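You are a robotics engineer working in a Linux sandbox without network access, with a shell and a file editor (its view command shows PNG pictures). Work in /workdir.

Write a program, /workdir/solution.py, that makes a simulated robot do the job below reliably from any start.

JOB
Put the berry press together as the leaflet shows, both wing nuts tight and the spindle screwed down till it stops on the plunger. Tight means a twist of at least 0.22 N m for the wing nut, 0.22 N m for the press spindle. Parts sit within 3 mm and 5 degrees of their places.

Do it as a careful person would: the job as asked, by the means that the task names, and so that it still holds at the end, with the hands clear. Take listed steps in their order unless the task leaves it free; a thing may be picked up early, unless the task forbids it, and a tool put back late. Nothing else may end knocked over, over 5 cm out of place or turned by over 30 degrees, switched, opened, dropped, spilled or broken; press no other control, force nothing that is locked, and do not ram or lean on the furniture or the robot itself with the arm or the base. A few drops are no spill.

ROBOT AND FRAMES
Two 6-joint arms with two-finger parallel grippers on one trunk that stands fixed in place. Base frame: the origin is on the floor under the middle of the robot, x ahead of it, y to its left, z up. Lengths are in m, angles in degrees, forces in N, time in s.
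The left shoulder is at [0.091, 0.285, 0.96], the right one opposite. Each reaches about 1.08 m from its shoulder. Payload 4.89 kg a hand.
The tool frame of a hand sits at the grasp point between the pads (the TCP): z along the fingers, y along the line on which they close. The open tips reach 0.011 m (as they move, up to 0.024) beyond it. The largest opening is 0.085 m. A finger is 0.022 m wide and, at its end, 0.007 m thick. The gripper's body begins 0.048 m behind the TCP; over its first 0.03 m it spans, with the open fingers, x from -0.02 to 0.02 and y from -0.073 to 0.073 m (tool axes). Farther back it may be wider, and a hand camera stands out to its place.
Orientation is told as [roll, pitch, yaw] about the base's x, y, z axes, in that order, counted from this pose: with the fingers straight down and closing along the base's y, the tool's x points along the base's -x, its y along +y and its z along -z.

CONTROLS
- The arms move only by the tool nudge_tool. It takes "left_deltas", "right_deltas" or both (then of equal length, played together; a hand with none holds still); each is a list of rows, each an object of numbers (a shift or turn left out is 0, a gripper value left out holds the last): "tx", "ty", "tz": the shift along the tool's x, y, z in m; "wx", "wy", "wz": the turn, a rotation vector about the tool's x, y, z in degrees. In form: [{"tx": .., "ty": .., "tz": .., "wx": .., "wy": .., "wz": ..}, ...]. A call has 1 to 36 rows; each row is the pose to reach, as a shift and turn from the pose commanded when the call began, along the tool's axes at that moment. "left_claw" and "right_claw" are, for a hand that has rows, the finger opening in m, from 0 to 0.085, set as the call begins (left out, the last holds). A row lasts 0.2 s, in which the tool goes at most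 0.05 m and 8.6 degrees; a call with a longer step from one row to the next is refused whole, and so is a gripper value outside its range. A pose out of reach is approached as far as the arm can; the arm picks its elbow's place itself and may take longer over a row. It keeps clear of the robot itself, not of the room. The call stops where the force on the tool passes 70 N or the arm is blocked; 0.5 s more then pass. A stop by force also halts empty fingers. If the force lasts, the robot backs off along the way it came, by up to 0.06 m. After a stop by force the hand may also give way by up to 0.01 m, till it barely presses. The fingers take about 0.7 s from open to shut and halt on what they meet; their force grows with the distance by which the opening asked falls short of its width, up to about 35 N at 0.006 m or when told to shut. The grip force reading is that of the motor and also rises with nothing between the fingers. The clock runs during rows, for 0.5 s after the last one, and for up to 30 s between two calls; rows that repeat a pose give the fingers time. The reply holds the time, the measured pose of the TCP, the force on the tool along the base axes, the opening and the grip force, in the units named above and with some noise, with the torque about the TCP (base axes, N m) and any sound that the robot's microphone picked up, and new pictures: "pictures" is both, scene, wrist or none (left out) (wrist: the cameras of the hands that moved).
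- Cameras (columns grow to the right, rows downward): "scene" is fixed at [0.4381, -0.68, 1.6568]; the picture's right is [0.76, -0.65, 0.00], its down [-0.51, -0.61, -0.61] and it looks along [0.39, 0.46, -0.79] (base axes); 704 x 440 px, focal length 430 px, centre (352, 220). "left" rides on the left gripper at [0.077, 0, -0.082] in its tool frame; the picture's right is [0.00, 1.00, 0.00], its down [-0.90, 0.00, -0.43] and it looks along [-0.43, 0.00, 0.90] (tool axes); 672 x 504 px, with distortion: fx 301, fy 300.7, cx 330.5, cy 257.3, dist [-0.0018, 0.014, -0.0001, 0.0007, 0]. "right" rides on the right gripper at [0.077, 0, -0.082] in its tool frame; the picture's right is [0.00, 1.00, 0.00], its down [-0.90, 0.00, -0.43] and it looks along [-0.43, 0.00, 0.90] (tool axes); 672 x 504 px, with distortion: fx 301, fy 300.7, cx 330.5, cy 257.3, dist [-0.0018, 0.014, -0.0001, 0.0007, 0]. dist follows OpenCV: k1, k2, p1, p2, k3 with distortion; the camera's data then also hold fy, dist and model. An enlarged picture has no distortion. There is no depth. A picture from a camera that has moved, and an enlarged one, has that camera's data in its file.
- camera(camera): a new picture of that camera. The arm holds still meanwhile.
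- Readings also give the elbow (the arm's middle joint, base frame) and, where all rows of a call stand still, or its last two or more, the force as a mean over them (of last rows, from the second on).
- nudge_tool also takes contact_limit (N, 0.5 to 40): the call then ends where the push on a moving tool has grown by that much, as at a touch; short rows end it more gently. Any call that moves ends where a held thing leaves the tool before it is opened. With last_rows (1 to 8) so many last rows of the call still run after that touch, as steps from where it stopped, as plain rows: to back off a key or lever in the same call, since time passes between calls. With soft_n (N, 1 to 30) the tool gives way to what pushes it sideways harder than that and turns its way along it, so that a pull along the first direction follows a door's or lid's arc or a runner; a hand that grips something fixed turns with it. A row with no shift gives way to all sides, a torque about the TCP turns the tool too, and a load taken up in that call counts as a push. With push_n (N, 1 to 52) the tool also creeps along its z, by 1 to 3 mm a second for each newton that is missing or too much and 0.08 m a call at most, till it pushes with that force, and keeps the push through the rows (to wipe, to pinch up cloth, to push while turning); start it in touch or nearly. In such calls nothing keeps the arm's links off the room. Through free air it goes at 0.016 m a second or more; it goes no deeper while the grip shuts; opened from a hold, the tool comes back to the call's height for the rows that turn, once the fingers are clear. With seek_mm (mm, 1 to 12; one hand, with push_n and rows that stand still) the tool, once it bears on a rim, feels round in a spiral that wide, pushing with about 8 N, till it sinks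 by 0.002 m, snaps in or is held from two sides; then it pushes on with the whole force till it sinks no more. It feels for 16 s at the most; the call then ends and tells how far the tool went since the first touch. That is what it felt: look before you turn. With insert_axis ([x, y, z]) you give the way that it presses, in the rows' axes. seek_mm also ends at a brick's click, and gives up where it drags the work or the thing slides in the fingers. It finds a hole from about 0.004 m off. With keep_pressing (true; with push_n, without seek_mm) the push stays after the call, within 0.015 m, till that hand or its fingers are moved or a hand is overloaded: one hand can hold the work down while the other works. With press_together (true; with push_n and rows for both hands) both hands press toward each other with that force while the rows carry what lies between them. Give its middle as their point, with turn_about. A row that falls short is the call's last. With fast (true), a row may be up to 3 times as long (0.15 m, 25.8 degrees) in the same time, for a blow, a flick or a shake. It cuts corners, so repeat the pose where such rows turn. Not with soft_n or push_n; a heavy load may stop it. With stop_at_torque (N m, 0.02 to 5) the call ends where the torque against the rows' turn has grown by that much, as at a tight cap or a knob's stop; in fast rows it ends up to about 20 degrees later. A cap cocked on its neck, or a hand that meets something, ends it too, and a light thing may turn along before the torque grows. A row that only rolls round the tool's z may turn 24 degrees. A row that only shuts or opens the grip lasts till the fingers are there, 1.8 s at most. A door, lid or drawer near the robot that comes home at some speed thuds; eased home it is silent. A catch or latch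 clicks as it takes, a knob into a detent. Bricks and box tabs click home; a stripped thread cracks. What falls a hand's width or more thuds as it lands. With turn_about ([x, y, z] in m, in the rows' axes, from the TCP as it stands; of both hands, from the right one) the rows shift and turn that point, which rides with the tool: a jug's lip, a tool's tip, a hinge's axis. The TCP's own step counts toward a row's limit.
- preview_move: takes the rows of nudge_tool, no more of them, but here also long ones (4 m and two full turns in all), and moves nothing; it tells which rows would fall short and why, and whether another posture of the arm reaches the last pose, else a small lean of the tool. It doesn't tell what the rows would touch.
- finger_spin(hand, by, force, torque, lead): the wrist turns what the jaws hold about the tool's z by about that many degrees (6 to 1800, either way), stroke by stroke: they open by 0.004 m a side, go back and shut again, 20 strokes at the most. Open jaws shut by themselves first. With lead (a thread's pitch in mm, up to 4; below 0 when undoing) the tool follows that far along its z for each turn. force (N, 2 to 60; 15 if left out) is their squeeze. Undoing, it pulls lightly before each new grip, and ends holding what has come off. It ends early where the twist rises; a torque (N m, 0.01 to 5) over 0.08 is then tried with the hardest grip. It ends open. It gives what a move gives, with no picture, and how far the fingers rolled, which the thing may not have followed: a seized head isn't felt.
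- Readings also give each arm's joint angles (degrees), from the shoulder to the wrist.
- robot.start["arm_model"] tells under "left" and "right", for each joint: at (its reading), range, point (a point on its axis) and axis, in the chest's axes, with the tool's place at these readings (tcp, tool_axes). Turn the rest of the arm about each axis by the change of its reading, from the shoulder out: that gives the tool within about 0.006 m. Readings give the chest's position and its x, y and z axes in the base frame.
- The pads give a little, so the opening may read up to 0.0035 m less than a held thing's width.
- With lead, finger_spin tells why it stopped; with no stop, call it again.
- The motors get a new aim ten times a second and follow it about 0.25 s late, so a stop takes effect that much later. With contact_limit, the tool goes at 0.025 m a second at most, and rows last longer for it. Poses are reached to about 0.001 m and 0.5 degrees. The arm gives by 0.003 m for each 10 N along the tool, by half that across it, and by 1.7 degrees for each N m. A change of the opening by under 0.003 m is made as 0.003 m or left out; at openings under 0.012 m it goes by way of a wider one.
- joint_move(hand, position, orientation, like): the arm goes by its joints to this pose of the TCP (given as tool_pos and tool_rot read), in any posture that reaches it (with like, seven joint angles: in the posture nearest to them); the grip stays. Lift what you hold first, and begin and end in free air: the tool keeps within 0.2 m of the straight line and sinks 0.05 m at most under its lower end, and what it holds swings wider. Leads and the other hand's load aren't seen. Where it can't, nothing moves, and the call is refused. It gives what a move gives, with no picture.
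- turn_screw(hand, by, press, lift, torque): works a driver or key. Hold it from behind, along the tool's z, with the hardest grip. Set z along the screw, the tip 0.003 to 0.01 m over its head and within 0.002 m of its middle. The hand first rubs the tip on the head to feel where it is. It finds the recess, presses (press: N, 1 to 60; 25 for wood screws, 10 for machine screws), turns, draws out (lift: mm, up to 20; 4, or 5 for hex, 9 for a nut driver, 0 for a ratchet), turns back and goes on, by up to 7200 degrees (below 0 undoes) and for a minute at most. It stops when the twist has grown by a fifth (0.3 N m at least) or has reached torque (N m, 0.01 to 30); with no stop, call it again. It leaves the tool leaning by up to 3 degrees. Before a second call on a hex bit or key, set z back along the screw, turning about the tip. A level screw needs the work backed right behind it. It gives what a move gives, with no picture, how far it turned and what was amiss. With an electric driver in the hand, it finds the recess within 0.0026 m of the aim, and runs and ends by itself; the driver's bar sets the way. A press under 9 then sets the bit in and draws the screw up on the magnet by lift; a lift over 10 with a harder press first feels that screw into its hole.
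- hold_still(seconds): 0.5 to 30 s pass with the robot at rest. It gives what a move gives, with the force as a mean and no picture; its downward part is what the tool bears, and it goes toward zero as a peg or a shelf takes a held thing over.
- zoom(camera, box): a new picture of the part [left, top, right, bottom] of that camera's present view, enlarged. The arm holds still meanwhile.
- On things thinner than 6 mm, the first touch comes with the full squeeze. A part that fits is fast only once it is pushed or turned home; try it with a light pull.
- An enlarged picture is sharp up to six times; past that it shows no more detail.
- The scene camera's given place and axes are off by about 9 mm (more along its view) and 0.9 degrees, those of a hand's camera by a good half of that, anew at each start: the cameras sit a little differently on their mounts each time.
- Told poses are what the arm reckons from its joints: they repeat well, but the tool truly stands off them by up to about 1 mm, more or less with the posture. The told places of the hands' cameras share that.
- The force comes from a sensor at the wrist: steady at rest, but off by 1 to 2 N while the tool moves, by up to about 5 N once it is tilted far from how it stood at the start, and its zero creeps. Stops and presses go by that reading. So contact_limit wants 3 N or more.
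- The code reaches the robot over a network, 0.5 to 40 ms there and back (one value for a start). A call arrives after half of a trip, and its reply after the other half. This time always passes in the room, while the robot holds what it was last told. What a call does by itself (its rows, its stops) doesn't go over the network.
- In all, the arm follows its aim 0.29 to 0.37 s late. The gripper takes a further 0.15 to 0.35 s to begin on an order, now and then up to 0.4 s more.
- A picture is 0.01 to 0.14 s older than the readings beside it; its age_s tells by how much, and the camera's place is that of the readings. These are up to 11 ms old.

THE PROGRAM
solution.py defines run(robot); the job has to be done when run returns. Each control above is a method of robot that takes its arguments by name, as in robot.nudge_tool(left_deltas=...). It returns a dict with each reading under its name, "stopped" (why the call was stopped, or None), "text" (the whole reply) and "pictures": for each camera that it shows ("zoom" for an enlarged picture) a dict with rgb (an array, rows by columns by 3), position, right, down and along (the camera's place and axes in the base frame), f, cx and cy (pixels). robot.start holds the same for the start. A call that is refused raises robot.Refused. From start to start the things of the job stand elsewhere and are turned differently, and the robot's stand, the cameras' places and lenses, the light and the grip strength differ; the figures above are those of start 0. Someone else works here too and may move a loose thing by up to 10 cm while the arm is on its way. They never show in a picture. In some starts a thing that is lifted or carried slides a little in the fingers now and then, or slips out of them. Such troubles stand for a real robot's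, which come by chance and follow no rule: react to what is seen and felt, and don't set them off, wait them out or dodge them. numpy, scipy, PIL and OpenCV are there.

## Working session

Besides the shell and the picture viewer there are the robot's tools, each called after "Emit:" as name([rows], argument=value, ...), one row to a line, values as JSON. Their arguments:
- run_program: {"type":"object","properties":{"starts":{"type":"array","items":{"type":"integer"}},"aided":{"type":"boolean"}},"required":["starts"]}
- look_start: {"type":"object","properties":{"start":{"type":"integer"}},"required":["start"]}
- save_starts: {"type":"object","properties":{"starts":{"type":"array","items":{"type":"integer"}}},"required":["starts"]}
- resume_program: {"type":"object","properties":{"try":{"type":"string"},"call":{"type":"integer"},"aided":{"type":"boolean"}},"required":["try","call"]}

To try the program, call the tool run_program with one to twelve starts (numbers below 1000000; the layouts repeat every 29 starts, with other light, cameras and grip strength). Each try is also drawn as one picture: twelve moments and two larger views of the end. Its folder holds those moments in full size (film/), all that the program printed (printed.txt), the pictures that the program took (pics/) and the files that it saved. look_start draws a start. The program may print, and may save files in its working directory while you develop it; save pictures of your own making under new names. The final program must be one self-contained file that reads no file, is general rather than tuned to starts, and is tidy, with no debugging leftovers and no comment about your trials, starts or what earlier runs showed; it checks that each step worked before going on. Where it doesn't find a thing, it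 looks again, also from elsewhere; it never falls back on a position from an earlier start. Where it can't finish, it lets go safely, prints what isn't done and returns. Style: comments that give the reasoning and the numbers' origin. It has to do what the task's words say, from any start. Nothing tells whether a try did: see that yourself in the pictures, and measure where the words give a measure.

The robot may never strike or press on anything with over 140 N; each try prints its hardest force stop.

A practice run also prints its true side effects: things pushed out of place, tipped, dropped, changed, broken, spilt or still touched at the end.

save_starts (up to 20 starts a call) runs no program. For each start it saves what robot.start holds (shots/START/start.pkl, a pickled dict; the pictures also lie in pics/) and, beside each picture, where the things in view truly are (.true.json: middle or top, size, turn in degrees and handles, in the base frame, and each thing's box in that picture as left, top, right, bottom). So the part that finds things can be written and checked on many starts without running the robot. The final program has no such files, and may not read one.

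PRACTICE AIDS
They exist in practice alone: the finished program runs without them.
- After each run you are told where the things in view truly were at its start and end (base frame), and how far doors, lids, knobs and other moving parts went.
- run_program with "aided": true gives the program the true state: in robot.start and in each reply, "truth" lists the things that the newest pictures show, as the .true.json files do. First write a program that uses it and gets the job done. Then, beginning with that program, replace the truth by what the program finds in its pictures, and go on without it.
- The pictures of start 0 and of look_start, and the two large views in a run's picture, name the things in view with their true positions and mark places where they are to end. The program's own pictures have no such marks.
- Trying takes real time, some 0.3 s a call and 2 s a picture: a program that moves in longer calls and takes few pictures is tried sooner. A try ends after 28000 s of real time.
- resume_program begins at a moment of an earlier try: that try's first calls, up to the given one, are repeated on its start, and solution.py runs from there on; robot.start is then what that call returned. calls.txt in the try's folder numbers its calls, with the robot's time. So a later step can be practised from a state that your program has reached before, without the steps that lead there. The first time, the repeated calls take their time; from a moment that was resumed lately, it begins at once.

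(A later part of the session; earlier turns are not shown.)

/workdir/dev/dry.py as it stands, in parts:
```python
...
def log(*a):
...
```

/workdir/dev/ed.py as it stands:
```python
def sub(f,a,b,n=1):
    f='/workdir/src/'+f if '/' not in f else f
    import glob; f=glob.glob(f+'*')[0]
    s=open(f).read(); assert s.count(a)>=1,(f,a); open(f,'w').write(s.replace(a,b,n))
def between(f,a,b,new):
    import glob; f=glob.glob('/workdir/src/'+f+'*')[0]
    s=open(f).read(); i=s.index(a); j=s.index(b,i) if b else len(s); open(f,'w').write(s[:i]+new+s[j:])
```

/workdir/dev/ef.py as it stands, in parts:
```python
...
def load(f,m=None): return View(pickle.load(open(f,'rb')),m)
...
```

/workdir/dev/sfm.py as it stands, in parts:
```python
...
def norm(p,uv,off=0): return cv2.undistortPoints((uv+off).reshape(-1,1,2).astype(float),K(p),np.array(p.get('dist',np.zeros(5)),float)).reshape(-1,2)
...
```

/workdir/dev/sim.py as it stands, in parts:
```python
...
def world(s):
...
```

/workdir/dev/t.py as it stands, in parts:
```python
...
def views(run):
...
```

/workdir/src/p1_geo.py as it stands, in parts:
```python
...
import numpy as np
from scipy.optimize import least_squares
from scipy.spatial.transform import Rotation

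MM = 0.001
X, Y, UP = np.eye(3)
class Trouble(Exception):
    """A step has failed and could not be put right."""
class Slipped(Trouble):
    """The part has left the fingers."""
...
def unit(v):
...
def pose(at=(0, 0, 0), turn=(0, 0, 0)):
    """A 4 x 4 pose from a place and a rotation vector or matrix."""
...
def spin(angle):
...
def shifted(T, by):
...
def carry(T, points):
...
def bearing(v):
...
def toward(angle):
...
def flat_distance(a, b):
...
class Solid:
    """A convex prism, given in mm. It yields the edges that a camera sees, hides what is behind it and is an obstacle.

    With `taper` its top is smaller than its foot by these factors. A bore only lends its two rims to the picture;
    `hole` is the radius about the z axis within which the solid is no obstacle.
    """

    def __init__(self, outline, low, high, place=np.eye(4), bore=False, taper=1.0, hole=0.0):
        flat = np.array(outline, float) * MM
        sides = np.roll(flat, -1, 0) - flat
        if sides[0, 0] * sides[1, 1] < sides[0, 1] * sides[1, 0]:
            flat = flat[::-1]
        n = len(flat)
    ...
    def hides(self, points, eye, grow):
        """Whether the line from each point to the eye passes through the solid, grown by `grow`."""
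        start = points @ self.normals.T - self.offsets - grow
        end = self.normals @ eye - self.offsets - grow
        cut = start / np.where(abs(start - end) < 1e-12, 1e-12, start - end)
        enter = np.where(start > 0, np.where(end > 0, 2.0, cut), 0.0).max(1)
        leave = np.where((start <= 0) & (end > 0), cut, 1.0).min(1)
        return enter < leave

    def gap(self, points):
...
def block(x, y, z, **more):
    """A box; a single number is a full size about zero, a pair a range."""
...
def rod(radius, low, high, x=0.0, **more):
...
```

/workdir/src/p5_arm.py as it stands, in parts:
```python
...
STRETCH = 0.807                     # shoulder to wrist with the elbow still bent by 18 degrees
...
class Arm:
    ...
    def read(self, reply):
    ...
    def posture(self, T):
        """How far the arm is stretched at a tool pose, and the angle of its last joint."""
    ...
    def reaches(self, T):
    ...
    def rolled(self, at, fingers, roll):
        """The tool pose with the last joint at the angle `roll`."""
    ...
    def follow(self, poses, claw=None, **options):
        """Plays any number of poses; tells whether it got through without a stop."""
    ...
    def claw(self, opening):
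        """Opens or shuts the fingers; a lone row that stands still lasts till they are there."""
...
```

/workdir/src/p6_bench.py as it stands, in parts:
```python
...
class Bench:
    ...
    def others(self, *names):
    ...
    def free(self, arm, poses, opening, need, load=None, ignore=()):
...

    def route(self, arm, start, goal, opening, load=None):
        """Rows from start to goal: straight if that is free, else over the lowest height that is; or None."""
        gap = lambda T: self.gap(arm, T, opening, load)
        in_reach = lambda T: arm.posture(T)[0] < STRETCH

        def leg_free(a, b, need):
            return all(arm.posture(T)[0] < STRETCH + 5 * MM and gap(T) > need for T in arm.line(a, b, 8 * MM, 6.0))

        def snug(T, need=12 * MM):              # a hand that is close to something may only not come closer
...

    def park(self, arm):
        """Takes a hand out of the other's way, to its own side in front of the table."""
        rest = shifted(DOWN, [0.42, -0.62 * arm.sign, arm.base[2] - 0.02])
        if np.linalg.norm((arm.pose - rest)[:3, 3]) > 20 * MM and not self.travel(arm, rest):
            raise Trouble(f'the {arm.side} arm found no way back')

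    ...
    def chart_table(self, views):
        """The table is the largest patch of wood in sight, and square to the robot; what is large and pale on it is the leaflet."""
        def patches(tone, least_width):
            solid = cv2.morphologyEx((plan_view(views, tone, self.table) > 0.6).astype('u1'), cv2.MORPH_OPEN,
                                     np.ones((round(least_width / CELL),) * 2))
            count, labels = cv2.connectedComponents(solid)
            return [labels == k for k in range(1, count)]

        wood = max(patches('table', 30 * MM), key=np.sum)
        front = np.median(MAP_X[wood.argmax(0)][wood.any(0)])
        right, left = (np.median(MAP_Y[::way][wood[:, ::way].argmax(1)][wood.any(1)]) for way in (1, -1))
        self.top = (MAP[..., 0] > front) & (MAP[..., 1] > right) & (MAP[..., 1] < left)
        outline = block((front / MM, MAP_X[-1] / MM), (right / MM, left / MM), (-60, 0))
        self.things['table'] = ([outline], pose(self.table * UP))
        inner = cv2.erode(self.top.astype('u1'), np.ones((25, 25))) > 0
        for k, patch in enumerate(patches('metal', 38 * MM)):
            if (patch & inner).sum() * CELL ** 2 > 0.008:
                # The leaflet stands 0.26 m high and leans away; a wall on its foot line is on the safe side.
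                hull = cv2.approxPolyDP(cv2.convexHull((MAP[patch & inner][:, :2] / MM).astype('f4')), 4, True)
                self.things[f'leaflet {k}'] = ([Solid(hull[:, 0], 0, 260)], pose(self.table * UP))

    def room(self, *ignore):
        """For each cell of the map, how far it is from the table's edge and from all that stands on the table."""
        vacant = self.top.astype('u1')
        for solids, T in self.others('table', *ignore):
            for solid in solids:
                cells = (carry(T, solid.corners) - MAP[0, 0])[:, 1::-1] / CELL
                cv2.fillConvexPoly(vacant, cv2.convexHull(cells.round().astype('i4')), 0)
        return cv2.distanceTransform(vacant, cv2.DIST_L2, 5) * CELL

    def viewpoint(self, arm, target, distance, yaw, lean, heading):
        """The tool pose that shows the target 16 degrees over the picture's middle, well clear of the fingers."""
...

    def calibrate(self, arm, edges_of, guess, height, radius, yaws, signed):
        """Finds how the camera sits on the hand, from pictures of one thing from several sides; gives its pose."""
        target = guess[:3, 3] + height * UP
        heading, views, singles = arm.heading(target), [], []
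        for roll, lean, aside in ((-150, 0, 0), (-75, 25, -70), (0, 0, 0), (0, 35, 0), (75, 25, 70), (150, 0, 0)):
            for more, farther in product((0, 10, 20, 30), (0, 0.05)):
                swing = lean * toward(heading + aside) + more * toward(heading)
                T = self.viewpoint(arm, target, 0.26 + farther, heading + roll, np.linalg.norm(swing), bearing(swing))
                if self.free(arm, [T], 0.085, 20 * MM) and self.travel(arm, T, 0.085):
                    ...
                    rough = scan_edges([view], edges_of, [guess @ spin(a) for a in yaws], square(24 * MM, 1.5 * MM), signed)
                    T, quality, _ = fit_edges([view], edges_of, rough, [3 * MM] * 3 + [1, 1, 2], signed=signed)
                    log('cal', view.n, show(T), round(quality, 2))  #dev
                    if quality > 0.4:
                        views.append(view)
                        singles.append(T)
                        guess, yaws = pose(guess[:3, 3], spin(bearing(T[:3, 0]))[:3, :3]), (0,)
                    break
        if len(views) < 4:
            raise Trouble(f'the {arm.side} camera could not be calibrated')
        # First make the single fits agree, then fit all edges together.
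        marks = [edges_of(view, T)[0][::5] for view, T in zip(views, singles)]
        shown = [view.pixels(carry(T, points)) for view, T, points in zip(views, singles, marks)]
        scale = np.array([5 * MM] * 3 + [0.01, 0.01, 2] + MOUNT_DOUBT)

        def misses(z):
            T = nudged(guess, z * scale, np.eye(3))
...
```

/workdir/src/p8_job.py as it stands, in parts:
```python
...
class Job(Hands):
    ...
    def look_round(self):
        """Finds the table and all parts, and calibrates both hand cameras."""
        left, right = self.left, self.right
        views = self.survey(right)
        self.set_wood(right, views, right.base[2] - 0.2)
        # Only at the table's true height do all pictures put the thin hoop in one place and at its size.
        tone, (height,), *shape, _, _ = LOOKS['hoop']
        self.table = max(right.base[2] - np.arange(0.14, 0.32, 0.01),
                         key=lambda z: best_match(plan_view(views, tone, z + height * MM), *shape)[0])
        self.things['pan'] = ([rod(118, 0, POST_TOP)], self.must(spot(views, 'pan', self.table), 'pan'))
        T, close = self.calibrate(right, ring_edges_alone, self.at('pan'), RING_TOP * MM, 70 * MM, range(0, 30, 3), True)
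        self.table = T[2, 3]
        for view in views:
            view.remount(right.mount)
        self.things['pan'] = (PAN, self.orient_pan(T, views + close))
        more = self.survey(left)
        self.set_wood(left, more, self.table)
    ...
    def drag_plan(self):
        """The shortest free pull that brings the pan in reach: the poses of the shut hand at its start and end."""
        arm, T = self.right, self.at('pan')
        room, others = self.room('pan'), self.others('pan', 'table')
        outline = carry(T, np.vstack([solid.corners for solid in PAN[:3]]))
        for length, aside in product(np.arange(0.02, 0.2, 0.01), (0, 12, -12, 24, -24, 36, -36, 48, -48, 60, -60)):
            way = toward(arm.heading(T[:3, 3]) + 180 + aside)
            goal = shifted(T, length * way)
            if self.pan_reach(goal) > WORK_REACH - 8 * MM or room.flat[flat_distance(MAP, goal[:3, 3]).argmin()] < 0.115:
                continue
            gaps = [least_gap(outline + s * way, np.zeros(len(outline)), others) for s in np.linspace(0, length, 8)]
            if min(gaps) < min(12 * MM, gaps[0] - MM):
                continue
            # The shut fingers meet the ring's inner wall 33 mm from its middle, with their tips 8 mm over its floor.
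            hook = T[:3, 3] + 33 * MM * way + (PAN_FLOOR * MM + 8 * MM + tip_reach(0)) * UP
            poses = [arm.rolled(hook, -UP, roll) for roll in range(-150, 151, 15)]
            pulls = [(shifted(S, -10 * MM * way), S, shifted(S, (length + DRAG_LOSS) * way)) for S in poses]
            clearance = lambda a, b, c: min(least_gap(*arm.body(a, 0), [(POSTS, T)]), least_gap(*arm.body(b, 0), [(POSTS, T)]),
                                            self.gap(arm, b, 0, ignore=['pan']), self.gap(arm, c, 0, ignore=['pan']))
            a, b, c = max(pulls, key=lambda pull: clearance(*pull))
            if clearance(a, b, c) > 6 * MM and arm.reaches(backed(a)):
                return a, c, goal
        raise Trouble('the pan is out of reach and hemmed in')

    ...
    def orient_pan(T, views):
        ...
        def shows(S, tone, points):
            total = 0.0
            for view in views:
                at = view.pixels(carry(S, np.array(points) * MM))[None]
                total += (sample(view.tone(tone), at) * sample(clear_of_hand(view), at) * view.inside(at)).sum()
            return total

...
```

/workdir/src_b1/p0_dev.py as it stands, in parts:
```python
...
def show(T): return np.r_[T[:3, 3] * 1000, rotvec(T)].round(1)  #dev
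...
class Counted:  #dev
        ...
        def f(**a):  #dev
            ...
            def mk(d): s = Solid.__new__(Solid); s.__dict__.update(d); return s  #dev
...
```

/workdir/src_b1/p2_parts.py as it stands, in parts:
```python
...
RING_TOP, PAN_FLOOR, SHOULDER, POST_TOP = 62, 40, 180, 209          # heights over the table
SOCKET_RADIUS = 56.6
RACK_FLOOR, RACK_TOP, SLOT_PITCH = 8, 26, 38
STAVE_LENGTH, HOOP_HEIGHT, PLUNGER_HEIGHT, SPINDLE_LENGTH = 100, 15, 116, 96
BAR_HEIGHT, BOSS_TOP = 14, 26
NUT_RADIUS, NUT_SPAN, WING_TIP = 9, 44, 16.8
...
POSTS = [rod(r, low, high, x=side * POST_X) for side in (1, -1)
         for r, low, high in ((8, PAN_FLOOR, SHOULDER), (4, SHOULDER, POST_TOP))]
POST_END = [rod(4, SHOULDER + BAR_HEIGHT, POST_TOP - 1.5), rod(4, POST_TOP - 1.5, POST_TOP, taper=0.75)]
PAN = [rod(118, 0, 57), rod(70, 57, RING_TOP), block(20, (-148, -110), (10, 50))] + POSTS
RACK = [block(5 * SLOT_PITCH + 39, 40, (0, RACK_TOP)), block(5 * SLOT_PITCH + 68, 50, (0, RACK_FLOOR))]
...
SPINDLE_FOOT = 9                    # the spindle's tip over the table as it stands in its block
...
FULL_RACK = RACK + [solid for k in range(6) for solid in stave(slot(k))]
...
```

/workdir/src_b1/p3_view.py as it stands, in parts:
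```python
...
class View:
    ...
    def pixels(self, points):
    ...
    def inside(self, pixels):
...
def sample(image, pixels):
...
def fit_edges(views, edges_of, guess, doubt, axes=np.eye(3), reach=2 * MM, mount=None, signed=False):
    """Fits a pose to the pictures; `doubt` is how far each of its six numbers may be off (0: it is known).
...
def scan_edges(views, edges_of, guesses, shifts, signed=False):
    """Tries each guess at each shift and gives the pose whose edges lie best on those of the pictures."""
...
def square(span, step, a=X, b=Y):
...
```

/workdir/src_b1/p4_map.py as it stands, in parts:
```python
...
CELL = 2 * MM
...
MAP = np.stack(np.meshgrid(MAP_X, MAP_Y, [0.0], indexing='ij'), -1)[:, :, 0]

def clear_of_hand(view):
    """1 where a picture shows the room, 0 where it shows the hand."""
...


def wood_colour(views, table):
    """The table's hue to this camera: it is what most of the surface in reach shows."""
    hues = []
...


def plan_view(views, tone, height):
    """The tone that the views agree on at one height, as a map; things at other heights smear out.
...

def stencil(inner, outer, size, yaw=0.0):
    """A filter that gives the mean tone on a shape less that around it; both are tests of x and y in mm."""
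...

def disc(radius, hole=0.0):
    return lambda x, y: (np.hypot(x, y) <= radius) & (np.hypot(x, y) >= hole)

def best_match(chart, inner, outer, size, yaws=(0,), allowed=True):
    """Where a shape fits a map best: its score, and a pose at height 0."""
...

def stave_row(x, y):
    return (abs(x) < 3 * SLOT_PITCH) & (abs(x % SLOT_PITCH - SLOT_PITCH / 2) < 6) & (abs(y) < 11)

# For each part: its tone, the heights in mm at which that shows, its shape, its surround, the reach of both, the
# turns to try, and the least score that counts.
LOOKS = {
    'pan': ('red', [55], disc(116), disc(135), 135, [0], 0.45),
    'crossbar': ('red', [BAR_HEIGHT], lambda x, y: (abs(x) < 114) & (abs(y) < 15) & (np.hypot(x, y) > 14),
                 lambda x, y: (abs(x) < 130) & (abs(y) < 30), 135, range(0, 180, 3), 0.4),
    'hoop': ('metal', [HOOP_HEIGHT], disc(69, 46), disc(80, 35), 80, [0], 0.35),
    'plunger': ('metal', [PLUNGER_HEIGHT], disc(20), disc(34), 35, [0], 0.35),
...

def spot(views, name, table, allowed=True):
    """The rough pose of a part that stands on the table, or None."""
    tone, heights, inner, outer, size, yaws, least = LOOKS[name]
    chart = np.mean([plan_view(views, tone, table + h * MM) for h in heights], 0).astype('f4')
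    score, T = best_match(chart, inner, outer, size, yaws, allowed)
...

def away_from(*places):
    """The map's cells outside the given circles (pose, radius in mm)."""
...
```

View /workdir/v/a.png

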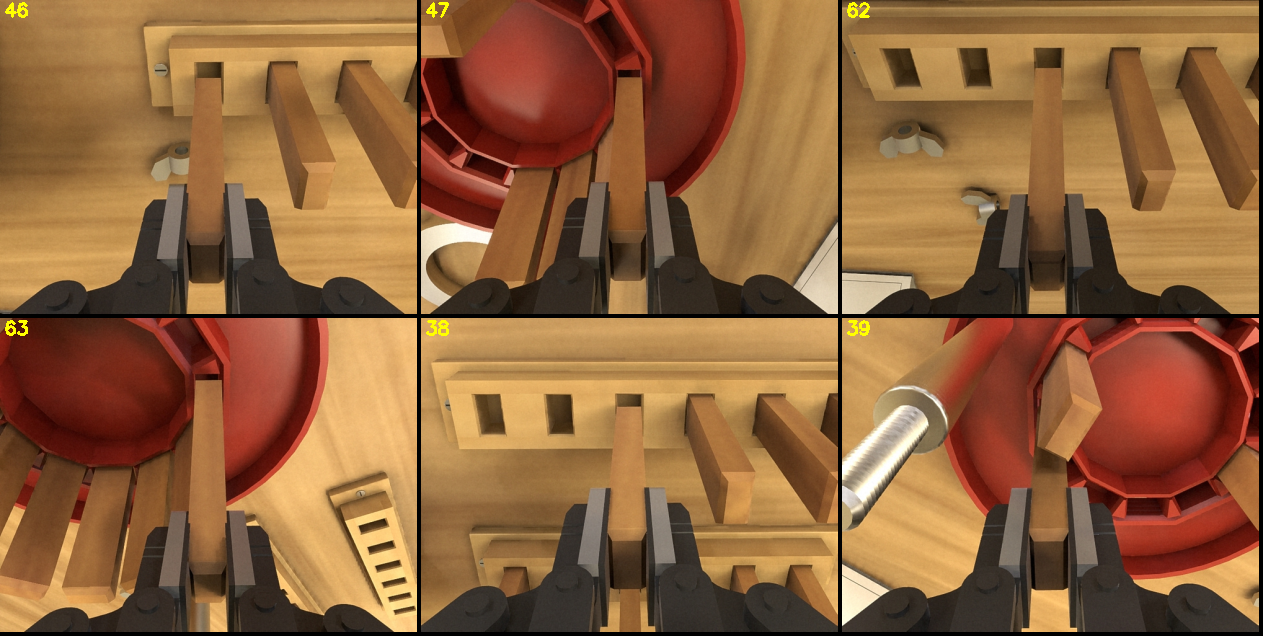

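```bash
cd /workdir; cat > /tmp/e7.py <<'EOF'
exec(open('/workdir/dev/ed.py').read())
sub('p1',"from scipy.optimize import least_squares\n","from scipy.optimize import least_squares\nfrom scipy.sparse.csgraph import dijkstra\n")
sub('p1','''        return enter < leave
''','''        if self.hole:                                       # the line is farthest from the axis at one of its ends
            ends = [points + share[:, None] * (eye - points) for share in (enter, leave)]
            return (enter < leave) & (np.maximum(*(np.hypot(p[:, 0], p[:, 1]) for p in ends)) > self.hole - grow)
        return enter < leave
''')
sub('p1',"    `hole` is the radius about the z axis within which the solid is no obstacle.","    `hole` is the radius about the z axis within which it is empty.")
sub('p2',"PAN = [rod(118, 0, 57), rod(70, 57, RING_TOP), block(20, (-148, -110), (10, 50))] + POSTS",
"PAN = [rod(PAN_RADIUS, 0, PAN_FLOOR), block(20, (-148, -110), (10, 50)), rod(PAN_RADIUS, PAN_FLOOR, 57, hole=112),\n       rod(70, PAN_FLOOR, RING_TOP, hole=46)] + POSTS")
sub('p2',"SOCKET_RADIUS = 56.6","PAN_RADIUS, SOCKET_RADIUS = 118, 56.6")
sub('p8',"for solid in PAN[:3]]","for solid in PAN[:2]]")
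between('p4','def clear_of_hand(','def wood_colour','''def open_share(view, things=()):
    """0 where a picture shows the hand or one of the things, else 1."""
    mask = np.ones(view.rgb.shape[:2], 'f4')
    for solids, T in (view.hand, *things):
        for solid in solids:
            corners = carry(T, solid.corners)
            if ((corners - view.eye) @ view.pose[:3, 2]).min() > -20 * MM:
                cv2.fillConvexPoly(mask, cv2.convexHull(view.pixels(corners).astype('i4')), 0)
    return cv2.erode(mask, np.ones((9, 9)))


''')
sub('p4','clear_of_hand(view)','open_share(view)',9)
sub('p8','clear_of_hand(view)','open_share(view)',9)
between('p4','def plan_view(','def stencil','''def plan_view(views, tone, height, things=(), scant=0.001):
    """The tone that the views agree on at one height, as a map; things at other heights smear out.

    Steep views count most. Where they count little more than `scant` in all, the map fades.
    """
    total, weight = np.zeros(MAP.shape[:2], 'f4'), np.full(MAP.shape[:2], scant, 'f4')
    for view in views:
        at = view.pixels(MAP + height * UP)
        steep = -unit(MAP + height * UP - view.eye)[..., 2]
        share = view.inside(at) * sample(open_share(view, things), at) * steep ** 4
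        total += share * sample(view.tone(tone), at)
        weight += share
    return total / weight


''')
sub('p4','''def spot(views, name, table, allowed=True):
    """The rough pose of a part that stands on the table, or None."""''','''def spot(views, name, table, allowed=True, things=()):
    """The rough pose of a part that stands on the table, or None; what the known things cover is left out."""''')
sub('p4',"plan_view(views, tone, table + h * MM) for h","plan_view(views, tone, table + h * MM, things, 0.15) for h")
between('p4','def away_from(',None,'')
EOF
python /tmp/e7.py; cat > /tmp/sv1.py <<'EOF'
exec(open('/workdir/dev/sim.py').read())
import re
def top(V,name,j,things,n=3,heights=None):
    tone,h,inner,outer,size,yaws,least=LOOKS[name]
    chart=np.mean([plan_view(V,tone,.74+z*MM,things,.15) for z in heights or h],0).astype('f4'); al=j.top.copy(); out=[]
    for _ in range(n):
        sc,T=best_match(chart,inner,outer,size,yaws,al); out.append((sc,T[:2,3])); al&=flat_distance(MAP,T[:3,3])>.045
    return out
for run in sorted(glob.glob('/workdir/runs/02[56]*')+glob.glob('/workdir/runs/019*')):
    run=run.split('/')[-1]; s=int(run.split('start')[1]); P=views(run)[1:21]
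    if run[:3]=='025' and s not in(): continue
    j=world(s); W={p['side']:p['wood'] for p in views(run)[1:] if p['wood'] is not None}; M={p['side']:p['mount'] for p in views(run)[1:]}
    V=[mk(p,M[p['side']],W[p['side']]) for p in P if 'dist' in p and abs(p['f']-301)<25 and p['rgb' if 0 else 'jpg'] is not None and p['tool'][2,3]>1.05]
    for i in(0,1): j.things[f'rack {i}']=(FULL_RACK,j.at(f'rack {i}'))
    t=j.at('spindle')[:2,3]; known=j.others('table','spindle','block')
    msg=run+' %d'%len(V)
    for H in([60,75,105],[105]):
        r=top(V,'spindle',j,known,2,H); msg+=' | '+' '.join('%s%.2f'%('*' if np.linalg.norm(p-t)<.02 else '',sc) for sc,p in r)
    r=top(V,'wing nut',j,j.others('table'),4); msg+=' | nuts '+' '.join('%.2f(%.0f,%.0f)'%(sc,*p*1000) for sc,p in r)
    print(msg,flush=True)
EOF
python /tmp/sv1.py
```

```text
019_start22 14 | *0.47 0.45 | *0.65 0.44 | nuts 0.64(958,-314) 0.63(1060,70) 0.55(984,130) 0.53(750,172)
026_start0 14 | *0.43 0.29 | *0.53 0.34 | nuts 0.56(1096,-322) 0.54(1014,182) 0.48(670,174) 0.38(1114,-424)
026_start1 14 | *0.44 0.28 | *0.61 0.52 | nuts 0.51(892,42) 0.49(960,84) 0.41(630,-800) 0.40(1048,-370)
026_start10 14 | *0.42 0.42 | *0.56 0.50 | nuts 0.41(1016,-416) 0.32(1018,-468) 0.31(986,-850) 0.26(866,130)
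026_start2 14 | *0.48 0.40 | *0.65 0.50 | nuts 0.56(688,274) 0.55(1086,68) 0.52(1010,196) 0.42(1132,70)
026_start6 14 | *0.46 0.29 | *0.61 0.35 | nuts 0.54(800,88) 0.47(1040,194) 0.22(1008,-850) 0.20(1016,-360)
026_start7 14 | *0.47 0.28 | *0.60 0.39 | nuts 0.54(1020,180) 0.53(806,24) 0.31(1010,-850) 0.26(1198,64)
026_start8 14 | *0.38 0.28 | 0.52 0.44 | nuts 0.58(734,384) 0.54(1002,-368) 0.53(940,182) 0.36(824,-800)
026_start9 14 | *0.42 0.29 | *0.52 0.48 | nuts 0.56(920,76) 0.45(990,-314) 0.27(988,-360) 0.25(1154,-324)
```

```bash
cd /workdir; cat > /tmp/e8.py <<'EOF'
exec(open('/workdir/dev/ed.py').read())
between('p4','def stencil(','def disc','''def stencil(look, yaw):
    """A filter that gives the mean tone on a shape less a multiple of that around it."""
    ticks = np.arange(-look.size // 2, look.size // 2 + 1) * CELL / MM
    a, b = np.meshgrid(ticks, ticks, indexing='ij')
    c, s, _ = toward(yaw)
    x, y = c * a + s * b, c * b - s * a
    on, off = look.shape(x, y), look.surround(x, y) & ~look.shape(x, y)
    return (on / on.sum() - look.strict * off / off.sum()).astype('f4')


''')
between('p4','def best_match(','def stave_row','''def best_match(chart, look, allowed=True):
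    """Where a shape fits a map best: its score, and a pose at height 0."""
    best = (-1.0, np.eye(4))
    for yaw in look.yaws:
        scores = np.where(allowed, cv2.filter2D(chart, -1, stencil(look, yaw)), -1)
        cell = np.unravel_index(scores.argmax(), scores.shape)
        if scores[cell] > best[0]:
            best = (scores[cell], pose(MAP[cell], yaw * UP))
    return best


''')
between('p4','# For each part: its tone',None,'''# How a part shows from above: its tone, the heights in mm at which that shows, its shape and its surround (tests of
# x and y in mm), the reach of both, the least score that counts, how much the tone counts against it in the surround
# (more for small parts, which a corner of the leaflet would mimic), and the turns to try.
Look = namedtuple('Look', 'tone heights shape surround size least strict yaws', defaults=(1, [0]))
LOOKS = {
    'pan': Look('red', [55], disc(116), disc(135), 135, 0.35),
    'rack': Look('oak', [70, 100], stave_row, lambda x, y: (abs(x) < 140) & (abs(y) < 24), 145, 0.12,
                 yaws=range(84, 97, 2)),
    'crossbar': Look('red', [BAR_HEIGHT], lambda x, y: (abs(x) < 114) & (abs(y) < 15) & (np.hypot(x, y) > 14),
                     lambda x, y: (abs(x) < 130) & (abs(y) < 30), 135, 0.3, yaws=range(0, 180, 3)),
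    'hoop': Look('metal', [HOOP_HEIGHT], disc(69, 46), disc(80, 35), 80, 0.3),
    'plunger': Look('metal', [PLUNGER_HEIGHT], disc(20), disc(34), 35, 0.25),
    'spindle': Look('metal', [SPINDLE_FOOT + SPINDLE_LENGTH], disc(11), disc(30), 30, 0.1, strict=2),
    'wing nut': Look('metal', [NUT_RADIUS + 3], disc(17), disc(40), 40, 0.1, strict=2.5),
}


def spot(views, name, table, allowed=True, things=()):
    """The rough pose of a part that stands on the table, or None; what the known things cover is left out."""
    look = LOOKS[name]
    chart = np.mean([plan_view(views, look.tone, table + h * MM, things, 0.15) for h in look.heights], 0)
    score, T = best_match(chart.astype('f4'), look, allowed)
    spot.score = score  #dev
    return shifted(T, table * UP) if score > look.least else None


''')
sub('p8',"""        tone, (height,), *shape, _, _ = LOOKS['hoop']
""","")
sub('p8',"best_match(plan_view(views, tone, z + height * MM), *shape)[0])","best_match(plan_view(views, 'metal', z + HOOP_HEIGHT * MM), LOOKS['hoop'])[0])")
EOF
python /tmp/e8.py; cat > /tmp/sv1.py <<'EOF'
exec(open('/workdir/dev/sim.py').read())
def top(V,name,j,things,n=3):
    al=j.room(*[k for k in j.things if k in(name,'block')])>.008; out=[]
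    for _ in range(n):
        T=spot(V,name,.74,al,things)
        if T is None: break
        out.append((spot.score,T[:2,3])); al=al&(flat_distance(MAP,T[:3,3])>.045)
    return out
for run in sorted(glob.glob('/workdir/runs/026*')+glob.glob('/workdir/runs/019*')):
    run=run.split('/')[-1]; s=int(run.split('start')[1]); A=views(run)[1:]; P=A[:21]
    j=world(s); W={p['side']:p['wood'] for p in A if p['wood'] is not None}; M={p['side']:p['mount'] for p in A}
    V=[mk(p,M[p['side']],W[p['side']]) for p in P if 'dist' in p and abs(p['f']-301)<25 and p['tool'][2,3]>1.05]
    pan=j.things['pan']; del j.things['leaflet']; j.chart_table(V)
    for i in(0,1): j.things[f'rack {i}']=(FULL_RACK,j.at(f'rack {i}'))
    msg=run[4:]
    for n in('hoop','crossbar','plunger','spindle'):
        t=j.at(n)[:2,3]; r=top(V,n,j,j.others('table',n,'block' if n=='spindle' else ''),2); msg+=' | '+' '.join('%s%.2f'%('*' if np.linalg.norm(p-t)<.02 else '',sc) for sc,p in r)
    r=top(V,'wing nut',j,j.others('table'),4); msg+=' | nuts '+' '.join('%.2f(%.0f,%.0f)'%(sc,*p*1000) for sc,p in r)
    print(msg,flush=True)
EOF
python /tmp/sv1.py
```

```text
start22 | *0.80 | *0.76 0.46 | *0.83 0.36 | *0.56 0.23 | nuts 0.50(984,130) 0.48(750,172)
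start0 | *0.83 | *0.76 0.49 | *0.84 0.31 | *0.36 0.24 | nuts 0.50(1014,182) 0.26(674,172) 0.13(1098,-340)
start1 | *0.82 | *0.72 0.42 | *0.85 0.26 | *0.58 0.45 | nuts 0.49(1080,-120) 0.49(966,84) 0.46(892,42)
start10 | *0.80 | *0.78 0.50 | *0.85 0.36 | *0.58 0.28 | nuts 0.38(1022,24) 0.25(866,130)
start2 | *0.84 | *0.78 0.49 | *0.86 0.42 | *0.61 0.45 | nuts 0.60(1082,-32) 0.50(688,274) 0.47(1010,196) 0.47(1154,-40)
start6 | *0.82 | *0.68 0.40 | *0.84 0.36 | *0.53 0.48 | nuts 0.63(1074,-74) 0.49(800,88) 0.46(1146,-86) 0.43(1040,194)
start7 | *0.78 | *0.78 0.47 | *0.58 0.29 | *0.55 0.23 | nuts 0.50(1020,180) 0.49(806,24)
start8 | *0.83 | *0.79 0.50 | *0.85 0.29 | *0.42 0.28 | nuts 0.52(734,384) 0.48(940,182)
start9 | *0.85 | *0.79 0.50 | *0.82 | *0.52 0.41 | nuts 0.51(920,76) 0.50(1060,104) 0.32(984,-354)
```

```bash
cd /workdir; cat > /tmp/e9.py <<'EOF'
exec(open('/workdir/dev/ed.py').read())
between('p6','    def route(','    def park(','''    def waypoints(self, arm, start, goal, span):
        """Columns of poses over and round both ends of a way, and round the pan, which is what most ways pass.

        Gives the poses, and which pairs of them may be joined: in a column, on a level, or near the same end.
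        """
        a, b = start[:3, 3], goal[:3, 3]
        near = [(0, 0), (0.07, 0), (0.14, 0), (0.07, 70), (0.07, -70), (0.07, 140), (0.07, -140)]
        columns = [(p + r * toward(arm.heading(p) + 180 + aside), share) for p, share in ((a, 0), (b, 1)) for r, aside in near]
        if 'pan' in self.things:
            pan = self.at('pan')[:3, 3]
            ring = [pan + (PAN_RADIUS * MM + span + 20 * MM) * toward(bearing(b - pan) + k) for k in range(0, 360, 30)]
            columns += [(p, flat_distance(p, a) / (flat_distance(p, a) + flat_distance(p, b))) for p in ring]
        low, high = sorted((a[2], b[2]))
        levels = np.r_[low + np.array([0, 15, 30, 55, 85, 120, 160, 205, 255, 310, 370]) * MM, high + np.array([0, 25]) * MM]
        levels = levels[levels < max(high + MM, arm.base[2] + 0.28)]
        rolls = arm.posture(start)[1], arm.posture(goal)[1]
        nodes = [(start, 0, a[2], 0), (goal, len(near), b[2], 1)]
        for (k, (p, share)), z in product(enumerate(columns), levels):
            fingers = unit(start[:3, 2] * (1 - share) + goal[:3, 2] * share)
            T = arm.rolled([*p[:2], z], fingers, rolls[0] * (1 - share) + rolls[1] * share)
            if arm.reaches(T):
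                nodes.append((T, k, z, share))
        poses, column, level, share = (np.array(values) for values in zip(*nodes))
        same = lambda values: values[:, None] == values
        joined = same(column) | same(level) | same(share)
        joined[0, 1] = joined[1, 0] = True
        return poses, joined

    def hazard(self):
        """How bad it is to lose a part over each cell of the map: on other things, into the pan, or off the table."""
        ramp = lambda distance, safe: np.clip(1 - distance / safe, 0, 1)
        pan = flat_distance(MAP, self.at('pan')[:3, 3])
        return 3 * ramp(self.room(), 50 * MM) + 15 * ramp(self.room(*self.things), 60 * MM) \\
            + 8 * (pan < PAN_RADIUS * MM + 10 * MM) + 20 * (pan < 50 * MM)

    def route(self, arm, start, goal, opening, load=None):
        """Rows along the cheapest free way from start to goal, or None.

        A load is carried low and over bare table, where a fall does the least harm. The legs are only checked for
        room once they are part of the cheapest way.
        """
        span = 0.08 if load is None else flat_distance(carry(goal, load), goal[:3, 3]).max()
        poses, joined = self.waypoints(arm, start, goal, span)
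        turns = np.einsum('aij,bij->ab', poses[:, :3, :3], poses[:, :3, :3])
        costs = np.hypot(np.linalg.norm(poses[:, None, :3, 3] - poses[:, :3, 3], axis=-1), 0.05 * np.sqrt(abs(3 - turns)))
        if load is not None:
            places = np.array([[*carry(T, load.mean(0))[:2], carry(T, load)[:, 2].min()] for T in poses])
            on_way = np.linspace(places[:, None], places[None], 9)[1::2]
            cells = np.clip(((on_way - MAP[0, 0]) / CELL).astype(int)[..., :2], 0, np.array(MAP.shape[:2]) - 1)
            costs *= 1 + (self.hazard()[cells[..., 0], cells[..., 1]] + (on_way[..., 2] - self.table) / 0.06).mean(0)
        costs = np.where(joined, costs + 0.04, np.inf)      # each corner costs a little
        ends = [(T[:3, 3], self.gap(arm, T, opening, load) - 1.5 * MM) for T in (start, goal)]

        def toll(T):
            """What it costs to pass a pose. A hand that sets out or ends close to something may be as close nearby."""
            gap = self.gap(arm, T, opening, load) if arm.posture(T)[0] < STRETCH + 5 * MM else -np.inf
            wanted = min(12 * MM, *(least + np.linalg.norm(T[:3, 3] - p) / 25 for p, least in ends))
            return 0 if gap > wanted else 0.5 if gap > min(4 * MM, *(least for _, least in ends)) else np.inf

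        checked = {0, 1}
        for _ in range(1500):
            lengths, before = dijkstra(costs, indices=0, return_predecessors=True)
            if np.isinf(lengths[1]):
                break
            path = [1]
            while path[0] != 0:
                path.insert(0, before[path[0]])
            legs = list(zip(path, path[1:]))
            new = next((item for item in path + legs if item not in checked), None)
            if new is None:                                 # the arm lags and would cut the corners, so it rests a row
                return [T for i, j in legs for T in arm.line(poses[i], poses[j]) + [poses[j]]][:-1]
            checked.add(new)
            if new in legs:
                line, most = arm.line(poses[new[0]], poses[new[1]], 8 * MM, 6.0), 0
                for T in line[4::8] + line:                 # a coarse look first finds most obstacles sooner
                    most = max(most, toll(T))
                    if np.isinf(most):
                        break
                costs[new] += most
            else:
                costs[:, new] += toll(poses[new])
        return None

    def travel(self, arm, goal, opening=None, load=None):
        """Takes the hand to a pose; tells whether there was a free way. Only one arm is over the table at a time."""
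        if self.busy not in (arm, None):
            other, self.busy = self.busy, None
            self.park(other)
        self.busy = arm
        # The fingers are slow, so they narrow before the way and widen after it.
        if opening is not None and opening < arm.width - 3 * MM:
            arm.claw(opening)
        rows = self.route(arm, arm.aim, goal, max(arm.width, 0), load)
        if rows is None:
            log('no route', show(arm.pose), show(goal))  #dev
            return False
        if not arm.follow(rows):
            raise Slipped() if load is not None else Trouble(f'the {arm.side} arm was stopped: {arm.stopped}')
        if opening is not None and opening > arm.width + 3 * MM:
            arm.claw(opening)
        return True

''')
between('p6','        inner = cv2.erode(self.top','    def room(','''        inner = cv2.erode(self.top.astype('u1'), np.ones((25, 25))) > 0
        pale = sorted((MAP[patch & inner][:, :2] for patch in patches('metal', 38 * MM)), key=len, reverse=True)
        pale = [p for p in pale if len(p) * CELL ** 2 > 0.003 and flat_distance(p.mean(0), pale[0].mean(0)) < 0.35]
        if pale:
            # The leaflet stands 0.26 m high and leans away; a wall on its foot line is on the safe side.
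            hull = cv2.approxPolyDP(cv2.convexHull((np.vstack(pale) / MM).astype('f4')), 4, True)
            self.things['leaflet'] = ([Solid(hull[:, 0], 0, 260)], pose(self.table * UP))

''')
between('p6','    def calibrate(','        if len(views) < 4:','''    def circle(self, arm, target, distance):
        """Takes the camera round a target, stopping at up to six places that see it from well different sides."""
        heading = arm.heading(target)
        for roll, lean, aside in ((-150, 0, 0), (-75, 25, -70), (0, 0, 0), (0, 35, 0), (75, 25, 70), (150, 0, 0)):
            for more, farther in product((0, 10, 20, 30), (0, 0.05, 0.1)):
                swing = lean * toward(heading + aside) + more * toward(heading)
                T = self.viewpoint(arm, target, distance + farther, heading + roll, np.linalg.norm(swing), bearing(swing))
                if self.free(arm, [T], 0.085, 20 * MM) and self.travel(arm, T, 0.085):
                    yield
                    break

    def calibrate(self, arm, edges_of, guess, height, radius, yaws, signed):
        """Finds how the camera sits on the hand, from pictures of one thing from several sides; gives its pose."""
        target, views, singles = guess[:3, 3] + height * UP, [], []
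        for _ in self.circle(arm, target, 0.26):
            view = arm.look(target, radius + 15 * MM)
            rough = scan_edges([view], edges_of, [guess @ spin(a) for a in yaws], square(24 * MM, 1.5 * MM), signed)
            T, quality, _ = fit_edges([view], edges_of, rough, [3 * MM] * 3 + [1, 1, 2], signed=signed)
            log('cal', view.n, show(T), round(quality, 2))  #dev
            if quality > 0.4:
                views.append(view)
                singles.append(T)
                guess, yaws = pose(guess[:3, 3], spin(bearing(T[:3, 0]))[:3, :3]), (0,)
''')
EOF
python /tmp/e9.py; (OMP_NUM_THREADS=1 timeout 570 python dev/dry.py 28 25 26  > /tmp/d1.txt 2>&1 &  OMP_NUM_THREADS=1 timeout 570 python dev/dry.py 22 7 0 > /tmp/d2.txt 2>&1; wait); cat /tmp/d1.txt /tmp/d2.txt
```

```text
Traceback (most recent call last):
  File "/workdir/dev/dry.py", line 49, in <module>
    if a!='-v': dry(*map(int,a.split(':')))
                ~~~^^^^^^^^^^^^^^^^^^^^^^^^
  File "/workdir/dev/dry.py", line 38, in dry
    j.draw_pan_near(); j.set_staves(); j.set_hoop(); j.set_plunger(); j.set_crossbar(); j.set_nut(0); j.set_nut(1); j.set_spindle(); j.park(j.busy)
                       ~~~~~~~~~~~~^^
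  File "<string>", line 1503, in set_staves
  File "<string>", line 1296, in transfer
  File "<string>", line 1272, in seat
  File "<string>", line 1255, in bring
  File "<string>", line 890, in travel
  File "<string>", line 870, in route
ValueError: The truth value of an array with more than one element is ambiguous. Use a.any() or a.all()
Traceback (most recent call last):
  File "/workdir/dev/dry.py", line 49, in <module>
    if a!='-v': dry(*map(int,a.split(':')))
                ~~~^^^^^^^^^^^^^^^^^^^^^^^^
  File "/workdir/dev/dry.py", line 38, in dry
    j.draw_pan_near(); j.set_staves(); j.set_hoop(); j.set_plunger(); j.set_crossbar(); j.set_nut(0); j.set_nut(1); j.set_spindle(); j.park(j.busy)
                       ~~~~~~~~~~~~^^
  File "<string>", line 1503, in set_staves
  File "<string>", line 1296, in transfer
  File "<string>", line 1272, in seat
  File "<string>", line 1255, in bring
  File "<string>", line 890, in travel
  File "<string>", line 870, in route
ValueError: The truth value of an array with more than one element is ambiguous. Use a.any() or a.all()
```

```bash
cd /workdir; cat > /tmp/e10.py <<'EOF'
exec(open('/workdir/dev/ed.py').read())
sub('p6',"path.insert(0, before[path[0]])","path.insert(0, int(before[path[0]]))")
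sub('p6',"""            if new is None:                                 # the arm lags and would cut the corners, so it rests a row
""","""            if new is None:                                 # the arm lags and would cut the corners, so it rests a row
                load is not None and log('   way', len(checked), '%.2f' % lengths[1], *[(poses[i][:3, 3] * 1000).round() for i in path])  #dev
""")
EOF
python /tmp/e10.py; (OMP_NUM_THREADS=1 timeout 570 python -u dev/dry.py 22 -v  > /tmp/d1.txt 2>&1 &  OMP_NUM_THREADS=1 timeout 570 python dev/dry.py 7 0 > /tmp/d2.txt 2>&1; wait); grep -v TRANSFER /tmp/d1.txt | sed 's/  */ /g;s/\. / /g;s/\.\]/]/g' | cut -c1-200; cat /tmp/d2.txt
```

```text
 way 260 2.71 [700 10 878] [837 -64 878] [837 -64 908] [ 718 -120 908]
 way 91 3.64 [700 48 878] [837 -64 878] [837 -64 908] [ 878 -130 908] [ 751 -228 908]
 way 54 2.13 [700 86 878] [645 43 908] [644 -85 908] [ 693 -136 908]
 way 131 2.96 [700 124 878] [700 124 933] [ 632 -110 933] [ 679 -162 908]
 way 229 4.31 [700 162 878] [768 -28 878] [837 -64 878] [837 -64 908] [ 881 -208 908] [ 844 -277 908] [ 778 -318 908] [ 700 -321 908] [ 680 -191 908]
 way 158 3.45 [820 10 878] [832 -59 908] [ 881 -208 908] [ 844 -277 908] [ 778 -318 908] [ 778 -318 933] [ 700 -321 933] [ 700 -321 908] [ 696 -216 908]
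 way 116 4.31 [700 200 878] [768 -28 878] [837 -64 878] [837 -64 908] [ 881 -208 908] [ 844 -277 908] [ 778 -318 908] [ 778 -318 933] [ 700 -321 933] [ 700 -321 908] [ 721 -229 908]
 way 14 2.43 [820 48 878] [834 -21 908] [ 878 -130 908] [ 776 -213 908]
 way 7 2.36 [818 86 878] [834 18 908] [ 878 -123 908] [ 790 -185 908]
 way 11 2.17 [818 124 878] [836 57 908] [823 -95 908] [ 788 -155 908]
 way 19 2.06 [815 162 877] [836 95 907] [ 769 -130 907]
 way 8 1.01 [820 200 878] [700 10 878] [700 10 872]
 way 6 1.44 [700 10 878] [770 3 908] [ 747 -119 908]
 way 288 5.59 [ 713 -367 786] [ 684 -303 991] [ 683 -146 991] [ 747 -118 914]
 way 66 4.29 [ 723 -658 876] [ 723 -588 891] [ 825 -332 891] [ 891 -265 891] [ 891 -265 1011] [ 734 -174 1011]
 way 16 4.30 [ 838 -523 786] [ 806 -585 991] [ 734 -174 991] [ 734 -174 984]
 way 47 1.61 [947 248 797] [947 248 802] [645 1 802] [645 1 787]
 way 304 6.21 [649 2 796] [649 2 816] [798 -26 816] [864 -78 816] [864 -78 841] [ 895 -155 841] [ 895 -155 946] [ 883 -238 946] [ 831 -304 946] [ 717 -388 946] [ 658 -350 786]
 way 126 4.40 [ 670 -350 787] [ 654 -418 984] [706 -81 984]
 way 65 1.60 [777 304 796] [743 243 816] [649 73 816] [630 6 786]
 way 104 4.52 [640 0 787] [657 68 842] [710 -5 907] [843 -57 907] [ 890 -210 907] [ 824 -300 907] [ 824 -300 984] [ 762 -267 984]
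 way 59 4.98 [ 930 -500 895] [ 912 -432 910] [ 826 -334 910] [ 826 -334 1061] [ 800 -198 1061] [ 734 -174 1061]
22 None 0 ok +++++++++++-+rh rp rc lw rw rw lw rw rs {'rows': 2326.5, 'calls': 257} 109s
7 None 0 ok ++++++++++--++rh rp rc lw rw rw lw rw rs {'rows': 2450.0, 'calls': 276} 162s
0 None 0 ok +++++--++--++--++-+rh rp rc lw lw rw lw rw rw rs {'rows': 2992.5, 'calls': 337} 186s
```

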